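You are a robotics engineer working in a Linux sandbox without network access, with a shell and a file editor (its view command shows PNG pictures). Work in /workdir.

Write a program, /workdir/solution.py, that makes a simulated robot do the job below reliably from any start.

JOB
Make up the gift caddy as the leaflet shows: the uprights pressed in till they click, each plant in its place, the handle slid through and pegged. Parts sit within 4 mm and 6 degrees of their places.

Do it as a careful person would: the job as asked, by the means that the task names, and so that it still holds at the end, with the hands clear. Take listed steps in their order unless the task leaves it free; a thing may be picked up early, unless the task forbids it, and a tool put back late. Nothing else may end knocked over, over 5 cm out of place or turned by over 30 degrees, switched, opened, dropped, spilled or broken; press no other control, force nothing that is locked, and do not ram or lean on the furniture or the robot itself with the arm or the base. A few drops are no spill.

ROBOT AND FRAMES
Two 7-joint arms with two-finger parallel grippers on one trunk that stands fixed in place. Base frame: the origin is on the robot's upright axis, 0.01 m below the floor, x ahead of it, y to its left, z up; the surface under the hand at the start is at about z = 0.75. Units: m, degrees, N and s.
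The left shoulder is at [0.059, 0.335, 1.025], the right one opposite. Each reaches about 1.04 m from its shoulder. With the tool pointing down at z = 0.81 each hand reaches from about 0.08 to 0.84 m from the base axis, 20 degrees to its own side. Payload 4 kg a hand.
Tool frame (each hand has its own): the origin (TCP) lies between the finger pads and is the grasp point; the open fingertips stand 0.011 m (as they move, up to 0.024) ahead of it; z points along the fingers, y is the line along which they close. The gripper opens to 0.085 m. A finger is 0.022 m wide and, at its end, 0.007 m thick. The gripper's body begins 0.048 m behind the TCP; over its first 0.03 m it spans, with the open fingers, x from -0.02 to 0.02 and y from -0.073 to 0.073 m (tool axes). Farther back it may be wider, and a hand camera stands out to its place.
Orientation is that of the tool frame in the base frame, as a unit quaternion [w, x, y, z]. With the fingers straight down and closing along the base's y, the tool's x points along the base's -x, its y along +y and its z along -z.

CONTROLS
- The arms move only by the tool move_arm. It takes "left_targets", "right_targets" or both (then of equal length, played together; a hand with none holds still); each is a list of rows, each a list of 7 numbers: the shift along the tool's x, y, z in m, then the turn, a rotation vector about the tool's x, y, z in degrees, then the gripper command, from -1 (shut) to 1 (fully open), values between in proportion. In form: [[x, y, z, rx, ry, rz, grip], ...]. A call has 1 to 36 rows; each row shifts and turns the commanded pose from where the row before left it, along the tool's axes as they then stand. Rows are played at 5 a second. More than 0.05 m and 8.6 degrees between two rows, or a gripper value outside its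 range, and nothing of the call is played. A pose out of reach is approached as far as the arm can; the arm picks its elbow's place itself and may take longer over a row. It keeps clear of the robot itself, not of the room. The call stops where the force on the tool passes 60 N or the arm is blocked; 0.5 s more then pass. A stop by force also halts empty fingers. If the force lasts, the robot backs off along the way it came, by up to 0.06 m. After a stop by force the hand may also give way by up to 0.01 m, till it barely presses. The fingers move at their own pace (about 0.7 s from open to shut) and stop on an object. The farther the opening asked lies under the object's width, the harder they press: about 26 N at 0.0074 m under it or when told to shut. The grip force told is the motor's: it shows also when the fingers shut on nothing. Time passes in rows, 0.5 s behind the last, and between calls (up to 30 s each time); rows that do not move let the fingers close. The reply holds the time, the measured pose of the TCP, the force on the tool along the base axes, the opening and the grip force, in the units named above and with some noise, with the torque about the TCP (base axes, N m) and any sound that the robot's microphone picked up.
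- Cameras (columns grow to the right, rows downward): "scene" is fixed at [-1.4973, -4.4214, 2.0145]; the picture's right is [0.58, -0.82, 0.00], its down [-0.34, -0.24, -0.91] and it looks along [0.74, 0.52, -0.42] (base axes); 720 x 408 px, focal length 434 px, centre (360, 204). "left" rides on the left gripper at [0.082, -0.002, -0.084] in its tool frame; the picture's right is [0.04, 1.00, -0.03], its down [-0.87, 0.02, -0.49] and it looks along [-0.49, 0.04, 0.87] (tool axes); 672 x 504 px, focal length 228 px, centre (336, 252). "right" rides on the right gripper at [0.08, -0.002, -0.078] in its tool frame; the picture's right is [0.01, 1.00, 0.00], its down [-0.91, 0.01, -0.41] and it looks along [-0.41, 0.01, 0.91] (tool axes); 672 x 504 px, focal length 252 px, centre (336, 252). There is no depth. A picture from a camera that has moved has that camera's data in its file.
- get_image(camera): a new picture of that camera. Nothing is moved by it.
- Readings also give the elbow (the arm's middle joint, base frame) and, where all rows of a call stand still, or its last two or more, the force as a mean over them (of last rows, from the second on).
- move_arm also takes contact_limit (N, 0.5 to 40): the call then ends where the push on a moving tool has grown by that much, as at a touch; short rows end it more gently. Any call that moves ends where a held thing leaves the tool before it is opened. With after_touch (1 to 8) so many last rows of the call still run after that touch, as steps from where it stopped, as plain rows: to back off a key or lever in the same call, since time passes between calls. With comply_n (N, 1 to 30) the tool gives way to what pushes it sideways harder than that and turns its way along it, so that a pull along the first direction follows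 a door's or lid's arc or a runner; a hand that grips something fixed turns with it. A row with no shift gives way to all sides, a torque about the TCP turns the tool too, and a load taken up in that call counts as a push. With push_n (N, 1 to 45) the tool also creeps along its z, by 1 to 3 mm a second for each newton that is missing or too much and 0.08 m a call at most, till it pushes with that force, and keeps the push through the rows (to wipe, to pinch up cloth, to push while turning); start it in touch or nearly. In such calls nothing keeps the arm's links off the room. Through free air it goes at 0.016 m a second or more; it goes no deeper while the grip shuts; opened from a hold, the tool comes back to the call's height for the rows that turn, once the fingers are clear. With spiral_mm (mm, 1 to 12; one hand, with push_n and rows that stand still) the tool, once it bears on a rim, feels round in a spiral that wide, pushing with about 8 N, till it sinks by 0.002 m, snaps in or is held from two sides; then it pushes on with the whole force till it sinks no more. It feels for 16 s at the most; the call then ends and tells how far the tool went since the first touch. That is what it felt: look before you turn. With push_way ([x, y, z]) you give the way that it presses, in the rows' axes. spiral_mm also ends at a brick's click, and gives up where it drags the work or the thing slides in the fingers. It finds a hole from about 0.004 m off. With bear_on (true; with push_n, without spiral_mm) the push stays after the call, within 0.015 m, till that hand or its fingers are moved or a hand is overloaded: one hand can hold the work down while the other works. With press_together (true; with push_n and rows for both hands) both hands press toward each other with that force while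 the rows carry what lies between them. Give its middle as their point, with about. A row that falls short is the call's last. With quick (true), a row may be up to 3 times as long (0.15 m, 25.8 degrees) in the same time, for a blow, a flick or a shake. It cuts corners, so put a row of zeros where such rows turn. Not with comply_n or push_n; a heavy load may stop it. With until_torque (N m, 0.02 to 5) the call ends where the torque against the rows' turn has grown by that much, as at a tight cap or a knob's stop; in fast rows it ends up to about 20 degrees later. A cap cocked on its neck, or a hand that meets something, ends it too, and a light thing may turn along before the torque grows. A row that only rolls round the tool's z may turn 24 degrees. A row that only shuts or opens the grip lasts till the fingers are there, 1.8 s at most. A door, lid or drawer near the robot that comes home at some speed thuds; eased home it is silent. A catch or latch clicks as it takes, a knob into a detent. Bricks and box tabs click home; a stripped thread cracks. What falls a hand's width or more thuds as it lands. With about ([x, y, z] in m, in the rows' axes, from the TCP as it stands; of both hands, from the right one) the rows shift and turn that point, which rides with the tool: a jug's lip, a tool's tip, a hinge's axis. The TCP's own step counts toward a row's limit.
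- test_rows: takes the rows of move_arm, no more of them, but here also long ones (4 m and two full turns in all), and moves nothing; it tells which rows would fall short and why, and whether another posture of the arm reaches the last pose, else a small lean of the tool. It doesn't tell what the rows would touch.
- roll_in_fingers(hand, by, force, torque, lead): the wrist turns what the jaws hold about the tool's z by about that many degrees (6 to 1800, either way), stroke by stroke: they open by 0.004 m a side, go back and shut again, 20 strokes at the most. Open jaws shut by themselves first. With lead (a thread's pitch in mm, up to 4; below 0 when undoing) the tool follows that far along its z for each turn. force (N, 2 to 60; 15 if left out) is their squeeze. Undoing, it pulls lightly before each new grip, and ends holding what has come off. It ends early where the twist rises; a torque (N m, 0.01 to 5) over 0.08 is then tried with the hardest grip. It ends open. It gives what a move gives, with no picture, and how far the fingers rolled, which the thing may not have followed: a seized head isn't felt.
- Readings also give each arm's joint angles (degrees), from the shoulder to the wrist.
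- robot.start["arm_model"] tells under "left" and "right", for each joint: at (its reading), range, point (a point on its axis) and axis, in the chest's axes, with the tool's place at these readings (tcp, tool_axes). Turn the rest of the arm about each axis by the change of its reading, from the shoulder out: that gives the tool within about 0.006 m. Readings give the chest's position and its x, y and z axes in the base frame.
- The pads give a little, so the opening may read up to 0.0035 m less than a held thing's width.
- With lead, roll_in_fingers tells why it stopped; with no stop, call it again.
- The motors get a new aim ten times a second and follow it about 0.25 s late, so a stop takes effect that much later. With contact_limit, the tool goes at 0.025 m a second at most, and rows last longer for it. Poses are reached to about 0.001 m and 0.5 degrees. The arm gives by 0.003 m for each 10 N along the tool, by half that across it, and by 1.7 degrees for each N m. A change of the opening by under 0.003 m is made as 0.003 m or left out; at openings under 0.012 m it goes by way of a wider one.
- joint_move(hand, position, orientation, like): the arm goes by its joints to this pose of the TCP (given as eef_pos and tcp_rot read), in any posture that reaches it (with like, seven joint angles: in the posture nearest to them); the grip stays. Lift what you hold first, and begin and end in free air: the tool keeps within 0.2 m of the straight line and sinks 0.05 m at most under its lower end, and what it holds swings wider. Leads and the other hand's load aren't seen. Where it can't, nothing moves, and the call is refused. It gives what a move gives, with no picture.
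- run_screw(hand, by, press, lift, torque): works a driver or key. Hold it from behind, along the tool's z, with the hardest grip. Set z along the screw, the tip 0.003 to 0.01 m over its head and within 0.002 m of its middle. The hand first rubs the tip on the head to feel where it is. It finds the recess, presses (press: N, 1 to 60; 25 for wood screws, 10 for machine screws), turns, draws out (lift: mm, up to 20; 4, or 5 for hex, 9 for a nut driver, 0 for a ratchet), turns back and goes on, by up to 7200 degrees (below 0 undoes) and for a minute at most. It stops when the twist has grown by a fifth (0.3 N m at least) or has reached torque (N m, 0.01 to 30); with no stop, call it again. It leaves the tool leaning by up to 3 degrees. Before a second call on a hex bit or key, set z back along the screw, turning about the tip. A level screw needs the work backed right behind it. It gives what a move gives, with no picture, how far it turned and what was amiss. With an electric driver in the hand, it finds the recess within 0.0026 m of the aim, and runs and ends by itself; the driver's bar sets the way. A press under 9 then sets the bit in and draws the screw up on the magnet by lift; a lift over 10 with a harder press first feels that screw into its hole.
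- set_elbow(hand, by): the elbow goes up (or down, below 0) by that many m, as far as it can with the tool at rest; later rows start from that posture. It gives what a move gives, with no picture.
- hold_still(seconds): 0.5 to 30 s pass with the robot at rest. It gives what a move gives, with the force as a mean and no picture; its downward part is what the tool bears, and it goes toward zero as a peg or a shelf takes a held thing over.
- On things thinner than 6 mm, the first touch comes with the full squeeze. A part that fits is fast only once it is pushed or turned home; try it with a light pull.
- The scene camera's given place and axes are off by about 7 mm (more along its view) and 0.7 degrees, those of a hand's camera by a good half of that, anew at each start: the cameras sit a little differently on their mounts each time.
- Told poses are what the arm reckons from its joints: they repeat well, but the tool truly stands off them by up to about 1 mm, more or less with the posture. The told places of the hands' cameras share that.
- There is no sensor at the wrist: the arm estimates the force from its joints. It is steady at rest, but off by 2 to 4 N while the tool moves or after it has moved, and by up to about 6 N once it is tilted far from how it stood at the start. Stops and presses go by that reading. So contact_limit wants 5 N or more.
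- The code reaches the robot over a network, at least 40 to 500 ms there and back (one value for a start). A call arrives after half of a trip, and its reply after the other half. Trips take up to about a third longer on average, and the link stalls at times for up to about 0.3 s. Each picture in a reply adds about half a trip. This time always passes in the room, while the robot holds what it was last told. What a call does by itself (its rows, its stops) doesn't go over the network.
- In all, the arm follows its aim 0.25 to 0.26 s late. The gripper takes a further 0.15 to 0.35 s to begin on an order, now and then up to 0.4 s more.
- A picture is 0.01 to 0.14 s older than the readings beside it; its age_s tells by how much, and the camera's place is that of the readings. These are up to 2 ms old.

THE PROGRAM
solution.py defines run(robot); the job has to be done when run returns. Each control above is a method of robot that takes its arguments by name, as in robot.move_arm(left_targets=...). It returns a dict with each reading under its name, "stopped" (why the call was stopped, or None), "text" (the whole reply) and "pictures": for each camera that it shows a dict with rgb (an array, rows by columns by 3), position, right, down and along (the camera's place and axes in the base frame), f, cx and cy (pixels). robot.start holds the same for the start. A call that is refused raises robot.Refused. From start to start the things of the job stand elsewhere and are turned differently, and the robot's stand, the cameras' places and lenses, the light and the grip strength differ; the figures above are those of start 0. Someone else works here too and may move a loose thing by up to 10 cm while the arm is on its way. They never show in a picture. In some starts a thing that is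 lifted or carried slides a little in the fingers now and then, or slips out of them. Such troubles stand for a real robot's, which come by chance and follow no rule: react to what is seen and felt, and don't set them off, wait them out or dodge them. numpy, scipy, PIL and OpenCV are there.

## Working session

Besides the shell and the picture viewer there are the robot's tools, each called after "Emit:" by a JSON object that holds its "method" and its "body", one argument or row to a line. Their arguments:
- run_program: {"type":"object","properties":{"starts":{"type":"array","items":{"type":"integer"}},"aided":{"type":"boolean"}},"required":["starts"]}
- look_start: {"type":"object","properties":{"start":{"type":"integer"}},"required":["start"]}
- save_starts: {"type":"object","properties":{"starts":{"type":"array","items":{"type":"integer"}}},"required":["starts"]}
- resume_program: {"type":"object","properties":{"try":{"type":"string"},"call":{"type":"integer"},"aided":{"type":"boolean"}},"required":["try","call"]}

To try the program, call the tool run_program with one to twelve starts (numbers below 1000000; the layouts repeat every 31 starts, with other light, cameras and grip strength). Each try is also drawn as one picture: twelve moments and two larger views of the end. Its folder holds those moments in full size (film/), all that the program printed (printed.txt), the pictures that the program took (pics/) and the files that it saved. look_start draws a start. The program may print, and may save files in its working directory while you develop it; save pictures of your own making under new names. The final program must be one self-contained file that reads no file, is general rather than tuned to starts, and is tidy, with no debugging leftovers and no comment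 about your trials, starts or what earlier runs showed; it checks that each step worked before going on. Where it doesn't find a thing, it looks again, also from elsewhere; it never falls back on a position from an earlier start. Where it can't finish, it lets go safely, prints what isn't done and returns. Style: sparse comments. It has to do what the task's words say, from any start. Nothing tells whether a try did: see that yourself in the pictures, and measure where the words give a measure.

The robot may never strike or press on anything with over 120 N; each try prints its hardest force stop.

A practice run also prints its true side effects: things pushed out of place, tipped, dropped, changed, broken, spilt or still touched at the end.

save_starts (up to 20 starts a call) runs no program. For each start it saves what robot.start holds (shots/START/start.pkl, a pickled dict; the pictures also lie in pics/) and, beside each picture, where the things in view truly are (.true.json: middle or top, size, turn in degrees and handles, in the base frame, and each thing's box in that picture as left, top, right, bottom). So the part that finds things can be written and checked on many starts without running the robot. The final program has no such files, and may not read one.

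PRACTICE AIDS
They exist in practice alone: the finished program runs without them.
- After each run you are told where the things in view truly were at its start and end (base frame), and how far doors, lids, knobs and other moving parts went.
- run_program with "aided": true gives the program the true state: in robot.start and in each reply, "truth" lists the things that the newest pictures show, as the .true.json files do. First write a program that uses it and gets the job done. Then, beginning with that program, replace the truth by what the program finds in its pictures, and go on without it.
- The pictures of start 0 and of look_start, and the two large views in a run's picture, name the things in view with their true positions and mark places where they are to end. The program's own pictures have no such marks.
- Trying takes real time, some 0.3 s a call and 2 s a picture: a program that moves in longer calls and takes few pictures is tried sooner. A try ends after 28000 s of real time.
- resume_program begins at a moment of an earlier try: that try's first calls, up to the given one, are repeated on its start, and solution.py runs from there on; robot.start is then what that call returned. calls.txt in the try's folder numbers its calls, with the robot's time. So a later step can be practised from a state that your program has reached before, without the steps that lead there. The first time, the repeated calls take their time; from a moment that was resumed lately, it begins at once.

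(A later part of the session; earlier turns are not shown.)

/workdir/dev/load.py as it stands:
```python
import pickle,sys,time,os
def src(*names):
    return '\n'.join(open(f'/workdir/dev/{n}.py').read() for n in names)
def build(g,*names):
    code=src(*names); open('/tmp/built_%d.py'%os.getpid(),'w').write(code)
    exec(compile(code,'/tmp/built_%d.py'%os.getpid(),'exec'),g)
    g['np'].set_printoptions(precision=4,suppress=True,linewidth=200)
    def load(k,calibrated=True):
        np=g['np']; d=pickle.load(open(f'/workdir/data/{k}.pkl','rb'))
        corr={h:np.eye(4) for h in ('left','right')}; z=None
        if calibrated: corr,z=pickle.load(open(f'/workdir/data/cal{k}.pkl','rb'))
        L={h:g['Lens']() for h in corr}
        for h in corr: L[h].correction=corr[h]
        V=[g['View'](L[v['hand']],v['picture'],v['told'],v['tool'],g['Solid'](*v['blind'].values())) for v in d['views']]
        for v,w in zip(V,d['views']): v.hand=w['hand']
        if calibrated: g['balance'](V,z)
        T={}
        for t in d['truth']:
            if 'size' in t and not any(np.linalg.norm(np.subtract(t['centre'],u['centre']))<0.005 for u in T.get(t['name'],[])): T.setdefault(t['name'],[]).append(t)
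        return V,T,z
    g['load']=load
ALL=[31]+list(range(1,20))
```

```bash
cd /workdir/dev; cat p4_scene.py
```

```text
# ---------------------------------------------------------------- the scene

class Seat:
    """A place in the caddy, in its frame. `part` is what is in it, `done` that this is home."""

    def __init__(self, step, shape, *at):
        self.step, self.shape, self.at = step, shape, np.array(at)
        self.part, self.done = None, False


def leaflet_steps():
    bar = SLOT_FLOOR + WINDOW_Z
    return ([Seat(2, UPRIGHT, x, 0, SLOT_FLOOR) for x in (-SLOT_X, SLOT_X)]
            + [Seat(3, plant, k * POT_X, POT_Y, POT_FLOOR) for k, plant in zip((-1, 0, 1), (WHITE, RED, PURPLE))]
            + [Seat(4, plant, k * POT_X, -POT_Y, POT_FLOOR) for k, plant in zip((-1, 0, 1), (PURPLE, RED, WHITE))]
            + [Seat(5, BAR, 0, 0, bar)]
            + [Seat(6, PEG, x, 0, bar + 0.01 - PIN) for x in (-BAR_HOLE, BAR_HOLE)])


def solid_of(things, *but):
    return union(t.solid for t in things if t not in but)


def share(views, thing, stuff, cover, core=None):
    """How much of the thing's core looks like that stuff, and how many sightings that rests on."""
    points, yes, seen = carry(thing.pose, (thing.shape.core if core is None else core) * thing.scale), 0.0, 1e-6
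    for view in views:
        pixels = view.project(points)
        open_ = sample(view.clear, pixels) * ~cover.hides(view.eye, points, 0.004)
        yes, seen = yes + (open_ * sample(view.masks[stuff], pixels)).sum(), seen + open_.sum()
    return yes / seen, seen / len(points)


def plant_kind(views, plant, cover):
    def tone(z):
        points = carry(plant.pose, np.c_[np.r_[circle(0.004, count=6), circle(0.01, count=12)], np.full(18, z)] * plant.scale)
        seen = [(tones(sample(v.smooth, v.project(points))) - v.lens.cast)[
            (sample(v.clear, v.project(points)) > 0.9) & ~cover.hides(v.eye, points)] for v in views]
        return np.median(np.concatenate(seen + [np.zeros((1, 3))]), 0)

    leaves, crown = tone(0.075), tone(0.105)
    if crown[0] < 0.17:
        return WHITE
    return RED if crown[0] - crown[1] > 0.45 or crown[0] - leaves[0] > 0.5 else PURPLE


class Scene:
    """What is known about the bench."""

    def __init__(self):
        self.table, self.scale = 0.745, 1.0
        self.caddy = self.leaflet = None
        self.loose, self.clutter, self.seats = [], NOTHING, leaflet_steps()
        self.bar_seat = next(seat for seat in self.seats if seat.shape is BAR)
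        self.bare = np.zeros((0, 3))

    def place(self, seat):
        """Where a seat's part belongs; the pegs' places go with the handle."""
        if seat.shape is PEG and self.bar_seat.part:
            return self.bar_seat.part.like(self.caddy.pose) @ frame((seat.at - self.bar_seat.at) * self.scale)
        return self.caddy.pose @ frame(seat.at * self.scale)

    @property
    def fitted(self):
        return [seat.part for seat in self.seats if seat.part]

    @property
    def things(self):
        return [self.caddy, *self.loose, *self.fitted]

    @property
    def due(self):
        step = min((seat.step for seat in self.seats if not seat.done), default=0)
        return [seat for seat in self.seats if seat.step == step and not seat.done]

    def cover(self, *but):
        return union(t.shape.cover.at(t.pose, t.scale) for t in self.things if t not in but)

    def obstacles(self, *but):
        if self.caddy is None:
            return box((0.3, -1, 0), (1.2, 1, self.table + 0.22)) + box((0.86, -0.6, 0), (1.2, 0.3, self.table + 0.32))
        room = box((0.2, -2, 0), (2, 2, self.table)) + box((WALL + 0.06, -2, 0), (2, 2, 2))
        return room + self.clutter + self.leaflet.solid + solid_of(self.things, *but)

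    def filling(self, seats):
        return union(seat.shape.solid.at(self.place(seat), self.scale) for seat in seats)

    def move(self, thing, pose):
        """Notes a thing's new pose; the caddy takes its parts along, and the handle its pegs."""
        for part in self.fitted:
            if thing is self.caddy or (thing.shape is BAR and part.shape is PEG):
                part.pose = pose @ inv(thing.pose) @ part.pose
        thing.pose = pose

    def read(self, views, held=()):
        """Finds everything in views that cover the bench."""
        first = self.caddy is None
        if first:
            balance(views, self.table)
            for lens in dict.fromkeys(v.lens for v in views):
                find_mount([v for v in views if v.lens is lens])
        self.loose = list(held)
        self.find_caddy(views)
        self.find_leaflet(views)
        for seat in self.seats:
            if seat.part and not self.check(views, seat):
                seat.part, seat.done = None, False
        self.find_wood(views)
        if first:
            self.table = settle(views, self.things, self.table, (3, 2))
            self.scale = self.caddy.scale
        self.find_plants(views)
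        self.find_pegs(views)
        if not held:
            self.find_strays(views)
        self.find_clutter(views)

    def check(self, views, seat):
        """Sees whether a seat's part is home; returns False if it isn't there at all."""
        part, cover = seat.part, self.cover(seat.part)
        if part.shape in PLANTS:
            there, seen = share(views, part, "plant", cover)
            note("check", part.shape.name, there, seen)
            return there > 0.5 or seen < 0.5
        if not in_sight(views, part, cover):
            return True
        seen = copy(part)
        play = {UPRIGHT: (1, 1, 4, 0.3, 0.3, 0.3), BAR: (3, 1, 1, 0.5, 0.5, 0.5), PEG: (1, 1, 10, 1, 1, 0)}[part.shape]
        quality = fit(views, seen, play, (10, 6, 3, 2), cover, frame(part.middle, self.caddy.pose[:3, :3]))
        if part.shape is BAR:
            quality = min(quality, fit_bar(views, seen, cover, views[0].tool[:3, 3]) + 0.15)
        note("check", seen, quality, part.pose)
        if quality < 0.45:
            return False
        self.move(part, seen.pose)
        off = carry(inv(self.place(seat)), part.pose[:3, 3])
        note("off", off * 1000)
        seat.done = {UPRIGHT: seat.done and off[2] < 0.007, BAR: abs(off[0]) < (0.0028 if seat.done else 0.0015),
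                     PEG: off[2] < 0.0025}[part.shape]
        return True

    def wanted(self, *shapes):
        return sum(seat.shape in shapes and not seat.part for seat in self.seats) - sum(t.shape in shapes for t in self.loose)

    def find_caddy(self, views):
        first, caddy = self.caddy is None, copy(self.caddy)
        if first or fit(views, caddy, cover=self.cover(self.caddy)) < 0.6:
            _, pose = search(views, "green", CADDY.solid.at(frame(), self.scale), [0.037], self.table, range(0, 180, 4), step=0.004)[0]
            caddy = Thing(CADDY, pose, self.scale)
            if first:
                fit(views, caddy, (20, 20, 10, 0.03, 0.03, 10), (14, 8), stretch=0.05)
                self.table = settle(views, [caddy], caddy.pose[2, 3], (8, 4, 2))
                self.scale = caddy.scale
            caddy.pose = caddy.like(frame(R=turn(Z, -90)) if first else self.caddy.pose)
            parts = NOTHING if first else solid_of(self.fitted).at(caddy.pose @ inv(self.caddy.pose))
            if fit(views, caddy, reaches=(10, 5, 2), cover=parts) < 0.5:
                raise Trouble("the caddy isn't in sight")
        self.caddy = self.caddy or caddy
        self.move(self.caddy, caddy.pose)

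    def find_leaflet(self, views):
        _, pose = search(views, "paper", box((0.005, -0.21, 0), (0.03, 0.21, 0.1)), [0.015], self.table, range(-45, 46, 3),
                         area=((0.6, -0.65), (1.05, 0.4)), step=0.004)[0]
        tries = [self.leaflet] * bool(self.leaflet) + [Thing(LEAFLET, pose @ frame((-back, 0, 0.004))) for back in (0, 0.03, 0.06, 0.09)]
        self.leaflet = max(tries, key=lambda t: fit(views, t, (20, 20, 1, 0.03, 1, 10), (20, 12, 6, 3, 2), self.cover(), t.pose, 0.06))

    def keep(self, found, shapes, least, apart):
        """Takes the best of the (quality, thing) pairs that lie apart."""
        kept = []
        note(bool(found), "found", shapes[0].stuff, np.array(sorted(q for q, _ in found)[::-1][:8]) * 10)
        for quality, thing in sorted(found, key=lambda pair: -pair[0]):
            if quality > least and self.wanted(*shapes) > 0 and all(dist(thing.middle, k.middle) > apart for k in kept):
                kept.append(thing)
                self.loose.append(thing)
        return kept

    def find_wood(self, views):
        s, cover, found = self.scale, self.cover(), []
        for score, pose in search(views, "wood", drum(0.022, 0, 0.2), [0.135 * s, 0.176 * s], self.table, count=6, apart=0.04):
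            if score > 0.15 and self.wanted(UPRIGHT) and solid_of(self.fitted).distance(pose[:3, 3] + 0.14 * Z) > 0.015:
                for yaw in range(0, 180, 20):
                    upright = Thing(UPRIGHT, frame(pose[:3, 3] + IN_HOLDER * s * Z, turn(Z, yaw)), s)
                    found.append((fit(views, upright, (20, 20, 0.2, 1, 1, 15), (10, 6, 3, 2), cover), upright))
        for upright in self.keep(found, [UPRIGHT], 0.55, 0.03):
            self.adopt(upright)
        cover, found = self.cover(), []
        for _, pose in search(views, "wood", BAR.solid.at(frame(0.01 * s * Z), s), [0.016], self.table, range(0, 180, 2),
                              2 * self.wanted(BAR), 0.05, cover=cover):
            for rest in BAR.rests:
                bar = Thing(BAR, pose @ frame(rest[:3, 3] * s, rest[:3, :3]), s)
                found.append((fit(views, bar, cover=cover), bar))
        self.keep(found, [BAR], 0.65, 0)

    def find_plants(self, views):
        cover, found = self.cover() + self.leaflet.solid, []
        for score, pose in search(views, "plant", RED.solid.at(frame(), self.scale), [0.02, 0.05, 0.085], self.table,
                                  count=8, apart=0.045, cover=cover):
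            crown = hull(views, "plant", carry(pose, np.c_[circle(0.008, count=6), np.full(6, 0.085)]), cover).mean()
            if self.caddy.solid.distance(pose[:3, 3]) > 0.01 and crown > 0.5:
                found.append((score, Thing(PURPLE, pose, self.scale)))
        for plant in self.keep(found, PLANTS, 0.42, 0.045):
            fit(views, plant, (5, 5, 0.1, 0.03, 0.03, 0), (4, 3, 2), self.cover(plant))
            plant.shape = plant_kind(views, plant, self.cover(plant))

    def find_pegs(self, views):
        cover, found = self.cover() + self.leaflet.solid, []
        for score, pose in search(views, "red", PEG.solid.at(frame(), self.scale), [0.035 * self.scale], self.table, count=6,
                                  apart=0.02, area=(BENCH[0], (0.95, 0.42)), cover=cover, step=0.002):
            peg = Thing(PEG, pose, self.scale)
            if score > 0.25 and (solid_of(self.things) + self.leaflet.solid).distance(peg.point(0, 0, 0.035)) > 0.004:
                found.append((score * fit(views, peg, (5, 5, 0.1, 0.03, 0.03, 0), (4, 3, 2), cover), peg))
        self.keep(found, [PEG], 0.2, 0.016)

    def find_strays(self, views):
        """Finds what is still missing, however it lies."""
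        rng = np.random.default_rng(0)
        for shapes in (PLANTS, [UPRIGHT], [BAR], [PEG]):
            for _ in range(self.wanted(*shapes)):
                shape = max(shapes, key=self.wanted)
                known, cover = solid_of(self.things) + self.leaflet.solid, self.cover() + self.leaflet.solid
                grid = np.stack([ground(*WIDE, 0.008, self.table + z) for z in np.arange(0.006, 0.22, 0.008)])
                taken = hull(views, shape.stuff, grid, cover) > 0.5
                taken[taken] = known.distance(grid[taken]) > 0.003
                labels, _ = ndimage.label(taken)
                sizes = np.bincount(labels[taken], minlength=1)
                floor, found = box((-2, -2, 0), (2, 2, self.table - 0.004)), []
                for label in np.argsort(-sizes)[:4]:
                    if sizes[label] >= np.prod(shape.size) / 0.008 ** 3 / 8:
                        for score, pose in tumble(views, shape, self.scale, grid[labels == label], floor + cover, cover, rng):
                            for flip in (np.eye(3), turn(X, 180), turn(X, 90) if shape is BAR else turn(Y, 180))[:3 - shape.round]:
                                middle = shape.middle * self.scale
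                                thing = Thing(shape, pose @ frame(middle, flip) @ frame(-middle), self.scale)
                                quality = fit(views, thing, (8, 8, 8, 8, 8, 8), (8, 5, 3, 2), cover, frame(thing.middle))
                                if (floor + known).distance(thing.solid.balls(0.004)[0]).min() < 0.01:
                                    found.append((quality * min(1, 2 * score), thing))
                for thing in self.keep(found, shapes, 0.2 if shape in PLANTS else 0.45, np.inf):
                    if shape.round:
                        down = -thing.pose[2, :3]
                        thing.pose = thing.pose @ frame(R=turn(Z, heading(down)))
                    if shape in PLANTS and self.wanted(*shapes):
                        thing.shape = plant_kind(views, thing, cover)
                    lowest = carry(thing.pose, shape.outline[:, :3] * self.scale)[:, 2].min() - self.table
                    thing.pose = shifted(thing.pose, -lowest * (lowest < 0.004) * Z)
                    note("stray", thing, 1, thing.pose)
                    self.adopt(thing)

    def adopt(self, thing):
        """Notes a part that is in a seat already, or partly in."""
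        for seat in self.seats:
            if seat.shape is thing.shape and not seat.part and thing.shape not in PLANTS:
                place = self.place(seat)
                off = inv(place) @ thing.like(place)
                if thing.shape is BAR:
                    ends = carry(off, np.outer((-1, 1), X) * BAR_END * self.scale)
                    windows = [[np.interp(x, ends[:, 0], ends[:, k], 1, 1) for k in (1, 2)] for x in np.array([-1, 1]) * SLOT_X * self.scale]
                    inside = min(map(dist, windows)) < 0.005
                else:
                    inside = dist(off[:2, 3]) < 0.004 and off[2, 3] < 0.02 and off[2, 2] > 0.98
                if inside:
                    self.loose.remove(thing)
                    seat.part = thing
                    return

    def find_clutter(self, views):
        """Boxes round the wooden things that are no part of the job, and the bench's bare spots."""
        self.clutter, known = NOTHING, solid_of(self.things)
        for low, top in ((0.012, 0.029), (0.04, 0.06)):
            grid = ground(*BENCH, 0.005, self.table + low)
            taken = (hull(views, "wood", grid, known) > 0.45) & (known.distance(grid) > 0.008)
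            count, labels = cv2.connectedComponents(cv2.morphologyEx(taken.astype(np.uint8), cv2.MORPH_OPEN, np.ones((3, 3))))
            for label in range(1, count):
                centre, size, yaw = cv2.minAreaRect(grid[labels == label][:, :2].astype(np.float32))
                self.clutter += Solid((*centre, self.table + top / 2), turn(Z, yaw), np.r_[np.add(size, 0.006), top] / 2, 0.0)
        grid = ground(*BENCH, 0.01, self.table)
        self.bare = grid[cv2.erode(cv2.medianBlur(hull(views, "bench", grid, known), 3), np.ones((9, 9)), borderValue=0) > 0.5]
```

```bash
cd /workdir/runs; for k in 7; do echo == $k; grep -E "PLAN|TROUBLE|EXC| \* |END|watch|travel" 028_start$k/log.txt | cut -c1-170 | tail -40; done
```

```text
== 7
446 911 watch left [-169.1 59.5 16.3]
446 911 TROUBLE no view of the work
470 964 PLAN right handle [567.9 -417.6] w16 lean 36 short 0 worth 4.2 None
479 995 watch left [-145.2 84.0 64.9]
532 1109 PLAN right handle [570.8 -159.3] w16 lean 36 short 39 worth -1.0 seat [0.0 0.0 165.5]
552 1171 watch left [-169.3 59.2 15.8]
552 1171 TROUBLE no view of the work
576 1220 PLAN right handle [568.2 -416.8] w16 lean 36 short 39 worth -1.8 seat [0.0 0.0 165.5]
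584 1250 watch left [-131.8 46.6 11.5]
584 1250 TROUBLE no view of the work
606 1299 PLAN right handle [568.1 -417.0] w16 lean 36 short 0 worth 4.0 None
615 1329 watch left [-49.6 160.6 64.8]
669 1441 PLAN right handle [570.1 -149.8] w16 lean 36 short 39 worth -4.3 seat [0.0 0.0 165.5]
689 1507 watch left [-169.0 59.7 15.2]
689 1507 TROUBLE no view of the work
711 1556 PLAN right handle [568.2 -418.0] w16 lean 36 short 39 worth -4.8 seat [0.0 0.0 165.5]
719 1586 watch left [-131.5 46.3 12.5]
719 1586 TROUBLE no view of the work
741 1637 PLAN right handle [567.9 -417.3] w16 lean 36 short 0 worth 3.7 None
749 1664 watch left [12.3 168.0 64.7]
801 1782 PLAN right handle [590.4 -100.2] w16 lean 36 short 39 worth -7.1 seat [0.0 0.0 165.5]
822 1844 watch left [-169.3 59.9 15.4]
822 1844 TROUBLE no view of the work
844 1893 PLAN right handle [568.6 -417.6] w16 lean 36 short 39 worth -7.7 seat [0.0 0.0 165.5]
852 1922 watch left [-131.5 46.3 12.2]
852 1922 TROUBLE no view of the work
875 1974 PLAN right handle [567.9 -417.6] w16 lean 36 short 0 worth 3.9 None
883 2002 watch left [-49.8 160.7 64.1]
913 2066 travel refused: it found no way there; nothing moved
914 2066 travel refused: it found no way there; nothing moved
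915 2066 travel refused: it found no way there; nothing moved
915 2066 TROUBLE no way for the right hand
938 2116 PLAN right handle [579.4 -150.0] w16 lean 36 short 39 worth -10.2 seat [0.0 0.0 165.5]
958 2174 watch left [-169.1 59.4 16.0]
958 2174 TROUBLE no view of the work
967 2196 travel no free way
967 2196 travel no free way
967 2196 travel no free way
967 2196 TROUBLE no way for the left hand
969 2214 END cpu 248.5 11111111000
```

```bash
cd /workdir/dev; cat draw.py; cat t_why.py; cat fake.py; cat show.py; cat build.sh
```

```text
def load_scene(k):
    d=pickle.load(open(f'/workdir/data/scene{k}.pkl','rb')); S=Scene(); S.table,S.scale=d['table'],d['scale']
    shapes={s.name:s for s in [CADDY,LEAFLET,UPRIGHT,BAR,PEG,*PLANTS]}
    th=[Thing(shapes[n],p,s) for n,p,s in d['things']]; S.caddy,S.leaflet,S.loose=th[0],th[1],th[2:]; S.clutter=Solid(*d['clutter']); S.bare=d['bare']; return S
def overlay(view,things,solid=None,zoom=1):
    im=cv2.resize(view.rgb,None,fx=zoom,fy=zoom,interpolation=cv2.INTER_CUBIC)
    def dot(P,c):
        for u,v in view.project(P):
            if view.framed(np.array([u,v])): cv2.circle(im,(int((u+.5)*zoom),int((v+.5)*zoom)),int(zoom>2)+int(zoom>5),c,-1)
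    for t in things:
        o=t.shape.outline; P=carry(t.pose,o[:,:3]*t.scale); s=unit(view.eye-P)
        f=np.stack([((o[:,k:k+3]@t.pose[:3,:3].T)*s).sum(1) for k in (6,9)])
        dot(P[(f.max(0)>0)&((f.min(0)<0)|(o[:,12]>0))],(0,255,255))
    if solid is not None and len(solid.radius): dot(solid.balls(0.004)[0],(255,255,0))
    return im
def load_run(name):
    D=pickle.load(open(f'/workdir/runs/{name}/views.pkl','rb')); shapes={s.name:s for s in [CADDY,LEAFLET,UPRIGHT,BAR,PEG,*PLANTS]}; out={}
    last={d['hand']:d['lens'] for d in D}
    for d in D:
        L=Lens(); L.correction,L.cast=last[d['hand']] if not d['things'] else d['lens']
        v=View(L,dict(rgb=cv2.imdecode(d['png'],1),f=d['f'],cx=d['centre'][0],cy=d['centre'][1]),d['told'],d['tool'],Solid(*d['blind'])); v.d=d
        S=Scene(); S.table,S.scale=d['table'],d['scale']
        if d['things']:
            th=[Thing(shapes[n],p,s) for n,p,s in d['things']]; S.caddy,S.leaflet,S.loose=th[0],th[1],th[2:]
        for s,(p,f) in zip(S.seats,d.get('seats',[])): s.part,s.done=(None if p is None else Thing(s.shape,p,S.scale)),f
        for s,f in zip(S.seats,d.get('filled',[])):
            if f: s.part,s.done=Thing(s.shape,S.place(s),S.scale),True
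        if 'clutter' in d: S.clutter=Solid(*d['clutter'])
        v.scene=S; v.held=next((S.things[i+('filled' in d)] for i in d['held'].values()),None); out[d['n']]=v
    return out
def crop(view,im,point,zoom,half=(110,82)):
    u,v=((view.project(point)+.5)*zoom).astype(int); h=np.multiply(half,zoom).astype(int)
    return np.pad(im,((2000,2000),(2000,2000),(0,0)))[v+2000-h[1]:v+2000+h[1],u+2000-h[0]:u+2000+h[0]]

def show_edges(view,thing,reach,cover,zoom,im=None):
    if im is None: im=cv2.resize(np.clip(view.rgb*1.5,0,255).astype(np.uint8),None,fx=zoom,fy=zoom,interpolation=cv2.INTER_CUBIC)
    e=Edges(view,thing,reach,cover); P=view.project(carry(thing.pose,e.local*thing.scale)); m=e.misses(thing.pose,thing.scale)
    for p,n,d in zip(P,e.normal,m):
        a,b=((p+.5)*zoom).astype(int),((p-n*d+.5)*zoom).astype(int)
        cv2.line(im,tuple(map(int,a)),tuple(map(int,b)),(255,255,0),1); cv2.circle(im,tuple(map(int,a)),2,(0,255,255),-1)
    return im
from load import *
build(globals(),'p1_geom','p2_vision','p2b_parts','p3_arm','p4_scene','p5_plan','p6_job','draw','fake')
R=load_run(sys.argv[1]); n=min(R,key=lambda k:abs(k-int(sys.argv[2]))); S=R[n].scene; J=Job(FakeRobot()); J.scene=S
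print(n,S.scale,[(s.shape.name,s.at) for s in S.due])
seat=S.due[0]; th=next(t for t in S.loose if t.shape is seat.shape); C=inv(S.caddy.pose)
print('clutter',np.c_[carry(C,S.clutter.centre),S.clutter.half]*1000)
for t in S.fitted: print(t.shape.name,(C@t.pose)[:3,3]*1000,t.scale)
for g in th.shape.grips[:9]:
    P=S.place(seat)@th.shape.turns@g.pose(th.scale)
    print(g.lean,(room(P,hand_balls(round(put_opening(g,th.scale)*1000)),S.obstacles(th))*1000).round().astype(int))
print(S.caddy.pose[:2,3],heading(S.caddy.pose[:3,0]))
g=next(g for g in th.shape.grips if g.lean==0); P=S.place(seat)@th.shape.turns@g.pose(th.scale); ob=S.obstacles(th)+STAND
for up in (0,.02,.04,.075,.15): print(up,(room(shifted(P,up*Z),hand_balls(round(put_opening(g,th.scale)*1000)),ob)*1000).round().astype(int))
for a in J.arms:
    q,w=a.chain.styles(np.stack([shifted(P,.15*Z),P],1)); print(a.name,w.max(1).round(1))
class FakeRobot:
    class Refused(Exception): pass
    def __init__(s,k=1):
        s.start=pickle.load(open('/workdir/shots/1/start.pkl','rb')); s.chains={h:Chain(SIDE[h],np.array([.059,.333*SIDE[h],1.025])) for h in HANDS}; s.hops=0
    def state(s,h,q):
        T,e,_=s.chains[h].forward(q); x,y,z,w=Rotation.from_matrix(T[:3,:3]).as_quat()
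        return {'stopped':None,h+'_eef_pos':T[:3,3],h+'_tcp_rot':[w,x,y,z],h+'_joint angles':q,h+'_elbow':e}
    def joint_move(s,hand,position,orientation,like): s.hops+=1; return s.state(hand,like)
from load import *
from mont import mont
build(globals(),'p1_geom','p2_vision','p2b_parts','p3_arm','p4_scene','draw')
R=load_run(sys.argv[1]); ims=[]; N=[]
for a in sys.argv[2:]:
    n=int(a.rstrip('zpt')); n=min(R,key=lambda k:abs(k-n)); v=R[n]; S=v.scene; N.append(str(n))
    things=S.things if S.caddy and 'p' not in a else []
    zoom=3*a.count('z')
    if zoom: ims.append(crop(v,overlay(v,things,zoom=zoom),v.held.point(BAR_END*(v.held.shape is BAR),0,0) if v.held else carry(v.tool,(0,0,.03)),zoom,(330/zoom,246/zoom)))
    else: ims.append(overlay(v,things))
mont(ims,'/tmp/m.png',min(3,len(ims)) if len(ims)!=4 else 2,w=660 if len(ims)<5 else 520,labels=N,rot=0)
#!/bin/bash
cd /workdir/dev
cat p1_geom.py p2_vision.py p2b_parts.py p3_arm.py p4_scene.py p5_plan.py p6_job.py "$@" > ../solution.py
python -c "import ast;ast.parse(open('../solution.py').read())" && wc -l ../solution.py
```

View /workdir/runs/028_start7/film.png

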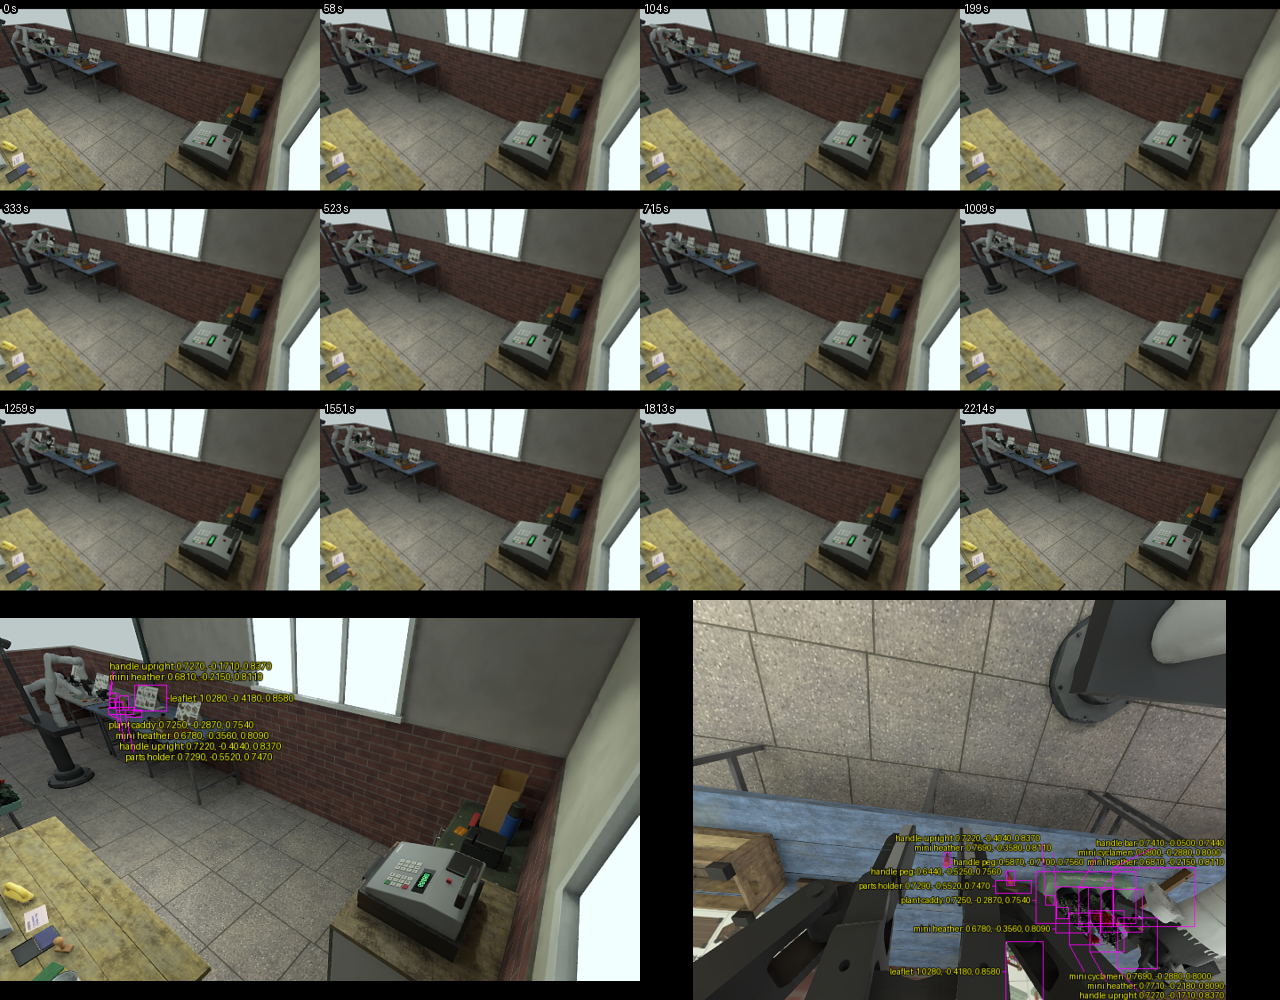

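```bash
cd /workdir/runs; grep -E "PLAN|TROUBLE|EXC| \* |END|watch|travel" 028_start7/log.txt | cut -c1-150 | head -24; echo == 11; grep -E "PLAN|TROUBLE|EXC| \* |END|travel" 028_start11/log.txt | cut -c1-170 | head -50
```

```text
46 105 PLAN right upright [736.2 -474.0] w12 lean 12 short 0 worth 6.3 None
111 260 PLAN right upright [600.7 -59.5] w12 lean 12 short 0 worth 6.4 seat [-113.3 0.0 5.5]
145 341  * move_arm None snap [(0.0, 14.0)]
148 344 PLAN right upright [729.9 -541.1] w12 lean 24 short 0 worth 6.4 seat [113.3 0.0 5.5]
180 394  * move_arm None snap [(0.0, 14.0)]
183 398 PLAN right white heather [719.7 89.7] w53 lean 36 short 0 worth 5.8 seat [-68.0 44.0 6.0]
208 444 watch left [-125.1 71.9 107.7]
219 461 PLAN right red cyclamen [571.4 50.5] w53 lean 24 short 0 worth 6.2 seat [0.0 44.0 6.0]
252 519 PLAN right purple heather [669.7 -88.2] w53 lean -24 short 0 worth 5.4 seat [68.0 44.0 6.0]
284 571 PLAN right red cyclamen [825.3 -16.9] w53 lean 36 short 0 worth 6.0 seat [0.0 -44.0 6.0]
316 624 PLAN right purple heather [776.4 186.8] w53 lean 50 short 16 worth 4.6 seat [-68.0 -44.0 6.0]
341 671 watch left [-113.1 65.7 50.4]
352 688 PLAN right white heather [606.7 159.0] w53 lean -24 short 0 worth 5.2 seat [68.0 -44.0 6.0]
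387 752 PLAN right handle [566.0 -299.3] w16 lean 36 short 39 worth 3.5 seat [0.0 0.0 165.5]
406 799 watch left [-131.2 45.8 12.3]
406 799 TROUBLE no view of the work
407 801 PLAN right handle [717.5 -592.5] w16 lean 36 short 39 worth 2.9 seat [0.0 0.0 165.5]
416 830 watch left [-131.9 46.3 12.6]
416 830 TROUBLE no view of the work
438 880 PLAN right handle [567.7 -417.5] w16 lean 36 short 39 worth 1.2 seat [0.0 0.0 165.5]
446 911 watch left [-169.1 59.5 16.3]
446 911 TROUBLE no view of the work
470 964 PLAN right handle [567.9 -417.6] w16 lean 36 short 0 worth 4.2 None
479 995 watch left [-145.2 84.0 64.9]
== 11
46 103 PLAN right upright [500.1 -557.3] w12 lean 0 short 0 worth 6.5 seat [113.3 0.0 5.5]
80 187  * move_arm None snap [(0.0, 20.4)]
83 191 PLAN right upright [479.8 -494.6] w12 lean 0 short 0 worth 6.5 seat [-113.3 0.0 5.5]
115 238  * move_arm None snap [(0.0, 20.9)]
118 242 PLAN right red cyclamen [529.4 59.3] w53 lean 0 short 0 worth 6.7 seat [0.0 44.0 6.0]
148 287 PLAN right purple heather [655.9 130.6] w53 lean 24 short 0 worth 6.0 seat [68.0 44.0 6.0]
178 334 PLAN right white heather [615.9 -34.3] w53 lean 0 short 0 worth 6.5 seat [-68.0 44.0 6.0]
247 432 TROUBLE the white heather doesn't go in
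248 436 PLAN right white heather [588.6 -230.7] w53 lean 0 short 0 worth 6.1 seat [-68.0 44.0 6.0]
269 476 PLAN right red cyclamen [686.9 -86.0] w53 lean 12 short 0 worth 6.2 seat [0.0 -44.0 6.0]
302 538 PLAN right white heather [398.7 -371.9] w53 lean -12 short 0 worth 5.6 seat [68.0 -44.0 6.0]
333 593 PLAN right purple heather [686.0 12.3] w53 lean 24 short 0 worth 5.7 seat [-68.0 -44.0 6.0]
369 654 PLAN left handle [419.3 -144.6] w16 lean 12 short 0 worth 5.4 seat [0.0 0.0 165.5]
417 742 PLAN right peg [748.9 -520.9] w16 lean 35 short 17 worth 5.0 seat [133.0 0.0 148.8]
465 829 PLAN right peg [362.3 -451.9] w16 lean 0 short 3 worth 5.3 seat [-133.0 0.0 148.8]
551 986 PLAN right handle [551.5 -298.9] w16 lean 0 short 0 worth 8.4 seat [0.0 0.0 165.5]
567 1042 PLAN right handle [553.1 -317.1] w16 lean 0 short 0 worth 8.4 seat [0.0 0.0 165.5]
577 1058  * move_arm None thud, thud [(16.3, 30.6)]
578 1060  * move_arm None thud, thud, thud, thud [(25.2, 0.1)]
582 1063 TROUBLE the handle isn't in its seat
623 1143 PLAN right handle [550.6 -297.2] w16 lean 0 short 0 worth 8.4 seat [0.0 0.0 165.5]
639 1199 PLAN right handle [550.1 -291.8] w16 lean 0 short 0 worth 8.4 seat [0.0 0.0 165.5]
654 1220 PLAN right handle [550.2 -293.0] w16 lean 0 short 0 worth 8.4 seat [0.0 0.0 165.5]
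669 1241 PLAN right handle [549.9 -293.5] w16 lean 0 short 0 worth 8.4 seat [0.0 0.0 165.5]
684 1262 PLAN right handle [549.9 -293.9] w16 lean 0 short 0 worth 8.4 seat [0.0 0.0 165.5]
699 1283 TROUBLE the handle isn't in its seat
742 1377 PLAN right peg [575.0 527.2] w16 lean 70 short 3 worth 3.1 seat [133.0 0.0 148.8]
750 1424 TROUBLE the peg isn't where it was
794 1512 PLAN right handle [551.3 -310.3] w16 lean 0 short 0 worth 8.1 seat [0.0 0.0 165.5]
810 1575 PLAN right handle [550.5 -301.2] w16 lean 0 short 0 worth 8.1 seat [0.0 0.0 165.5]
825 1604 PLAN right handle [550.5 -302.3] w16 lean 0 short 0 worth 8.1 seat [0.0 0.0 165.5]
840 1624 PLAN right handle [549.4 -295.4] w16 lean 0 short 0 worth 8.2 seat [0.0 0.0 165.5]
855 1645 PLAN right handle [548.9 -285.3] w16 lean 0 short 0 worth 8.2 seat [0.0 0.0 165.5]
864 1659 TROUBLE the fingers didn't close on the handle
872 1678  * move_arm None thud, thud []
909 1755 PLAN left handle [257.3 617.3] w20 lean 24 short 39 worth -0.0 seat [0.0 0.0 165.5]
918 1802 TROUBLE the fingers didn't close on the handle
963 1898 PLAN right handle [553.0 -311.8] w16 lean 0 short 0 worth 8.1 seat [0.0 0.0 165.5]
979 1962 PLAN left peg [578.9 527.5] w16 lean -25 short 17 worth -0.1 seat [133.0 0.0 148.8]
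983 1980 TROUBLE the peg isn't where it was
1025 2068 PLAN right handle [553.2 -312.1] w16 lean 0 short 0 worth 8.1 seat [0.0 0.0 165.5]
1041 2132 PLAN left peg [561.6 531.4] w16 lean 58 short 17 worth 3.1 seat [133.0 0.0 148.8]
1048 2152 TROUBLE the peg isn't where it was
1092 2238 PLAN right handle [553.1 -312.6] w16 lean 0 short 0 worth 8.2 seat [0.0 0.0 165.5]
1108 2302 PLAN right handle [552.3 -308.9] w16 lean 0 short 0 worth 8.2 seat [0.0 0.0 165.5]
1123 2324 PLAN right handle [551.5 -299.9] w16 lean 0 short 0 worth 8.1 seat [0.0 0.0 165.5]
1138 2344 PLAN right handle [549.4 -284.1] w16 lean 0 short 0 worth 8.1 seat [0.0 0.0 165.5]
1153 2365 PLAN right peg [585.9 523.3] w16 lean 0 short 3 worth 3.3 seat [133.0 0.0 148.8]
1157 2386 TROUBLE the peg isn't where it was
1159 2394 END cpu 505.2 11111111100
```

```bash
cd /workdir/runs; awk '$1>=369 && $1<=585' 028_start11/log.txt | grep -v "check.*heather\|check.*cyclamen" | cut -c1-150
```

```text
369 654 refit caddy q0.78 d [-0.4 0.1 -0.2] [0.0 0.0 0.1] err [-1.2 1.0 -0.2] tilt 0
369 654 PLAN left handle [419.3 -144.6] w16 lean 12 short 0 worth 5.4 seat [0.0 0.0 165.5]
374 667 refit handle q1.00 d [0.5 0.2 -0.0] [0.0 0.0 -0.0] err [-0.3 0.6 0.9] tilt 0
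377 670 refit handle q0.99 d [0.2 -0.5 -0.2] [-0.0 0.0 -0.0] err [-0.1 0.1 0.6] tilt 0
379 674 feel False -0.1778 [-0.9 0.6 -0.2]
380 675 grip 16.3 16.23 30.5
389 691 watch right [-128.8 19.9 50.0]
393 699 watch right [-8.2 -8.5 138.9]
393 699 refit caddy q0.72 d [-0.1 0.1 -0.2] [-0.0 0.0 0.1] err [-1.3 1.1 -0.4] tilt 0
393 699 post upright q1.00 d [-0.7 -0.2 -3.6] [-0.0 -0.0 -0.1] err [-1.0 0.8 0.2] tilt 0
393 699 in hand handle q0.89 d [-0.2 0.1 -1.4] [-0.2 0.1 -0.2] err [-0.4 0.6 -0.2] tilt 0
393 699 tip [2.1 0.2 1.7] [0.3 -0.1 0.5]
397 704 poise [-0.7 0.7 -0.2]
398 706 feel False 0.3167 [-0.6 -0.8 -0.2]
399 706 refit caddy q0.77 d [0.1 0.3 0.2] [0.0 -0.0 0.1] err [-1.2 1.4 -0.3] tilt 0
399 706 post upright q1.00 d [-0.1 -0.1 0.5] [0.0 0.0 0.1] err [-1.1 1.1 0.9] tilt 0
399 706 in hand handle q0.95 d [-0.3 -0.1 -1.3] [-0.0 0.1 0.1] err [-0.8 0.5 -1.6] tilt 0
399 706 in -2.632
404 721 watch right [-96.7 55.9 84.4]
408 730 watch right [-18.8 46.3 130.4]
408 730 post upright q1.00 d [1.1 -0.2 2.0] [0.0 0.0 -0.3] err [-0.5 1.0 -0.0] tilt 0
408 730 in hand handle q0.86 d [0.9 0.0 -0.0] [0.6 0.1 0.3] err [-0.1 0.4 -0.5] tilt 1
408 730 tip [-1.6 -0.2 2.6] [-0.7 -0.1 -0.4]
410 734 feel False 0.09396 [-1.5 -1.0 -0.2]
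411 734 post upright q1.00 d [-0.2 -0.1 0.1] [-0.0 0.0 -0.0] err [-0.6 0.8 0.1] tilt 0
411 734 in hand handle q0.85 d [-0.5 0.1 0.3] [-0.1 0.0 -0.1] err [-0.0 -0.1 -0.3] tilt 0
411 734 in -1.835
417 742 refit caddy q0.81 d [0.9 -0.8 0.3] [-0.0 0.0 -0.2] err [-0.3 0.6 -0.0] tilt 0
417 742 check handle q0.96 d [-0.7 1.2 0.0] [-0.0 -0.0 0.1] err [0.1 1.0 0.4] tilt 0
417 742 off [-1.4 -0.7 -0.1]
417 742 PLAN right peg [748.9 -520.9] w16 lean 35 short 17 worth 5.0 seat [133.0 0.0 148.8]
428 770 feel False -0.2882 [0.7 0.9 0.0]
429 771 grip 16 16.23 30.8
434 778 refit caddy q0.59 d [-0.2 -0.5 0.0] [-0.0 -0.0 0.1] err [-0.5 0.1 0.0] tilt 0
438 788 watch left [-124.9 71.5 108.5]
438 788 refit caddy q0.68 d [-0.5 0.3 -0.1] [0.0 -0.0 -0.0] err [-0.9 0.4 -0.1] tilt 0
438 788 refit caddy q0.68 d [0.0 -0.0 -0.1] [0.0 -0.0 -0.0] err [-0.9 0.3 -0.2] tilt 0
438 788 check handle q0.92 d [0.9 -0.5 -0.6] [0.4 -0.2 -0.1] err [0.4 0.2 -0.3] tilt 0
438 788 off [-0.8 0.1 -0.7]
438 788 in hand peg q0.84 d [-0.4 0.1 -0.5] [0.2 -0.2 0.0] err [-0.2 0.9 0.8] tilt 2
438 788 miss [0.9 -0.7] 61.21
443 792 refit caddy q0.68 d [0.1 -0.1 -0.0] [0.0 -0.0 0.0] err [-0.8 0.3 -0.2] tilt 0
443 792 refit caddy q0.67 d [-0.0 -0.0 -0.0] [0.0 -0.0 0.0] err [-0.8 0.3 -0.2] tilt 0
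443 792 check handle q0.92 d [-0.1 -0.1 0.1] [0.1 -0.3 0.0] err [0.4 0.0 -0.2] tilt 0
443 792 off [-0.7 0.0 -0.5]
443 792 in hand peg q0.83 d [0.1 -0.1 0.1] [-0.1 -0.2 0.0] err [-0.7 0.5 -0.0] tilt 2
443 792 miss [0.5 -0.3] 39.46
447 798 poise [0.0 -0.6 -0.1]
448 800 feel False -0.2281 [-0.2 0.4 -0.6]
448 800 down 17.15
453 806 refit caddy q0.67 d [0.5 -0.6 -0.0] [0.0 -0.0 -0.0] err [-0.2 -0.4 -0.2] tilt 0
458 817 refit caddy q0.75 d [-0.7 0.6 -0.0] [0.0 0.0 0.0] err [-0.9 0.2 -0.3] tilt 0
462 825 push 8 None [-2.7 0.3 8.0] [] [-0.1 0.0 -1.1]
465 829 PLAN right peg [362.3 -451.9] w16 lean 0 short 3 worth 5.3 seat [-133.0 0.0 148.8]
471 840 refit peg q0.82 d [-0.2 -0.1 -0.3] [-0.0 0.0 0.1] err [-0.9 1.0 1.0] tilt 0
473 844 feel False -0.5371 [0.6 0.4 2.0]
474 846 grip 16 16.23 30.5
480 855 refit caddy q0.67 d [-0.5 0.5 0.1] [0.0 0.0 -0.3] err [-1.4 0.7 -0.2] tilt 0
484 864 watch left [73.0 151.1 64.5]
484 864 refit caddy q0.68 d [2.2 0.3 0.3] [0.0 0.0 0.2] err [0.8 1.1 0.2] tilt 0
484 864 refit caddy q0.66 d [0.1 0.2 0.3] [0.0 0.0 -0.0] err [0.8 1.2 0.4] tilt 0
484 864 check handle q0.88 d [-1.7 -0.4 -1.0] [-0.2 -0.1 0.3] err [-0.7 0.6 -0.5] tilt 0
484 864 off [-0.5 -1.7 -1.5]
484 864 in hand peg q0.79 d [0.1 -1.1 -3.7] [2.5 0.2 -0.0] err [-0.8 -0.9 -3.6] tilt 1
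484 864 miss [-0.8 1.3] 57.05
489 869 refit caddy q0.69 d [0.0 0.0 0.1] [0.0 0.0 -0.0] err [0.8 1.2 0.5] tilt 0
489 869 refit caddy q0.70 d [-0.0 0.0 0.1] [0.0 0.0 -0.0] err [0.8 1.3 0.6] tilt 0
489 869 check handle q0.91 d [-0.1 -0.3 -0.2] [-0.0 -0.0 0.0] err [-0.8 0.3 -0.6] tilt 0
489 869 off [-0.2 -1.9 -1.7]
489 869 in hand peg q0.71 d [0.1 -1.0 1.5] [-2.5 -0.2 0.0] err [-1.0 -0.7 -2.1] tilt 3
489 869 miss [0.2 0.9] 40.64
493 876 poise [0.1 0.0 -0.1]
494 878 feel False -0.9364 [0.7 1.5 0.0]
494 878 down 2.259
499 884 refit caddy q0.64 d [-2.2 -0.6 -0.1] [-0.0 -0.0 -0.1] err [-1.4 0.7 0.5] tilt 0
504 892 refit caddy q0.65 d [-0.1 0.2 -0.0] [-0.0 0.0 0.1] err [-1.5 0.9 0.5] tilt 0
508 899 push 8 None [-0.3 1.1 7.8] [] [0.1 0.5 -1.2]
511 903 refit caddy q0.66 d [0.5 -0.1 -0.2] [-0.0 -0.0 0.0] err [-1.0 0.9 0.3] tilt 0
551 986 check upright q0.85 d [0.1 0.6 -0.4] [-0.1 -0.1 -0.0] err [-0.9 1.4 1.0] tilt 0
551 986 off [-0.2 0.1 1.2]
551 986 check upright q0.83 d [0.0 -0.1 0.3] [-0.5 -0.0 -0.0] err [-0.7 1.2 0.9] tilt 0
551 986 off [0.2 0.2 1.1]
551 986 check handle q0.79 d [1.3 7.0 1.6] [0.0 0.6 -0.6] err [-0.5 1.1 0.7] tilt 0
551 986 off [-7.0 0.1 -0.1]
551 986 check peg q0.86 d [0.0 0.5 -1.6] [0.1 0.2 -0.0] err [-1.0 0.6 0.1] tilt 0
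551 986 off [-0.5 0.1 -1.6]
551 986 check peg q0.61 d [-0.3 -0.6 -1.7] [0.4 -0.5 -0.0] err [-0.2 1.3 -1.0] tilt 4
551 986 off [0.6 -0.4 -1.7]
551 986 PLAN right handle [551.5 -298.9] w16 lean 0 short 0 worth 8.4 seat [0.0 0.0 165.5]
560 1034 feel False -0.3922 [-0.4 0.3 -0.5]
561 1036 grip 16.3 16.23 31
567 1042 refit caddy q0.69 d [1.0 -0.1 -0.0] [0.0 -0.0 0.2] err [-0.1 1.0 0.2] tilt 0
567 1042 check handle q0.71 d [-0.2 -11.4 0.3] [0.1 -0.0 0.0] err [0.1 -10.1 0.8] tilt 0
567 1042 off [11.0 -1.3 0.1]
567 1042 PLAN right handle [553.1 -317.1] w16 lean 0 short 0 worth 8.4 seat [0.0 0.0 165.5]
575 1055 feel False 0.06551 [1.8 -0.1 -0.3]
576 1057 grip 16.3 16.23 31.3
577 1058  * move_arm None thud, thud [(16.3, 30.6)]
578 1060  * move_arm None thud, thud, thud, thud [(25.2, 0.1)]
582 1063 refit caddy q0.59 d [-1.2 1.1 -0.1] [-0.0 -0.0 -0.3] err [-1.3 0.1 0.1] tilt 0
582 1063 check handle q0.15 d [0.5 0.1 0.6] [-0.1 0.0 0.1] err [0.5 -7.5 0.9] tilt 0
582 1063 TROUBLE the handle isn't in its seat
```

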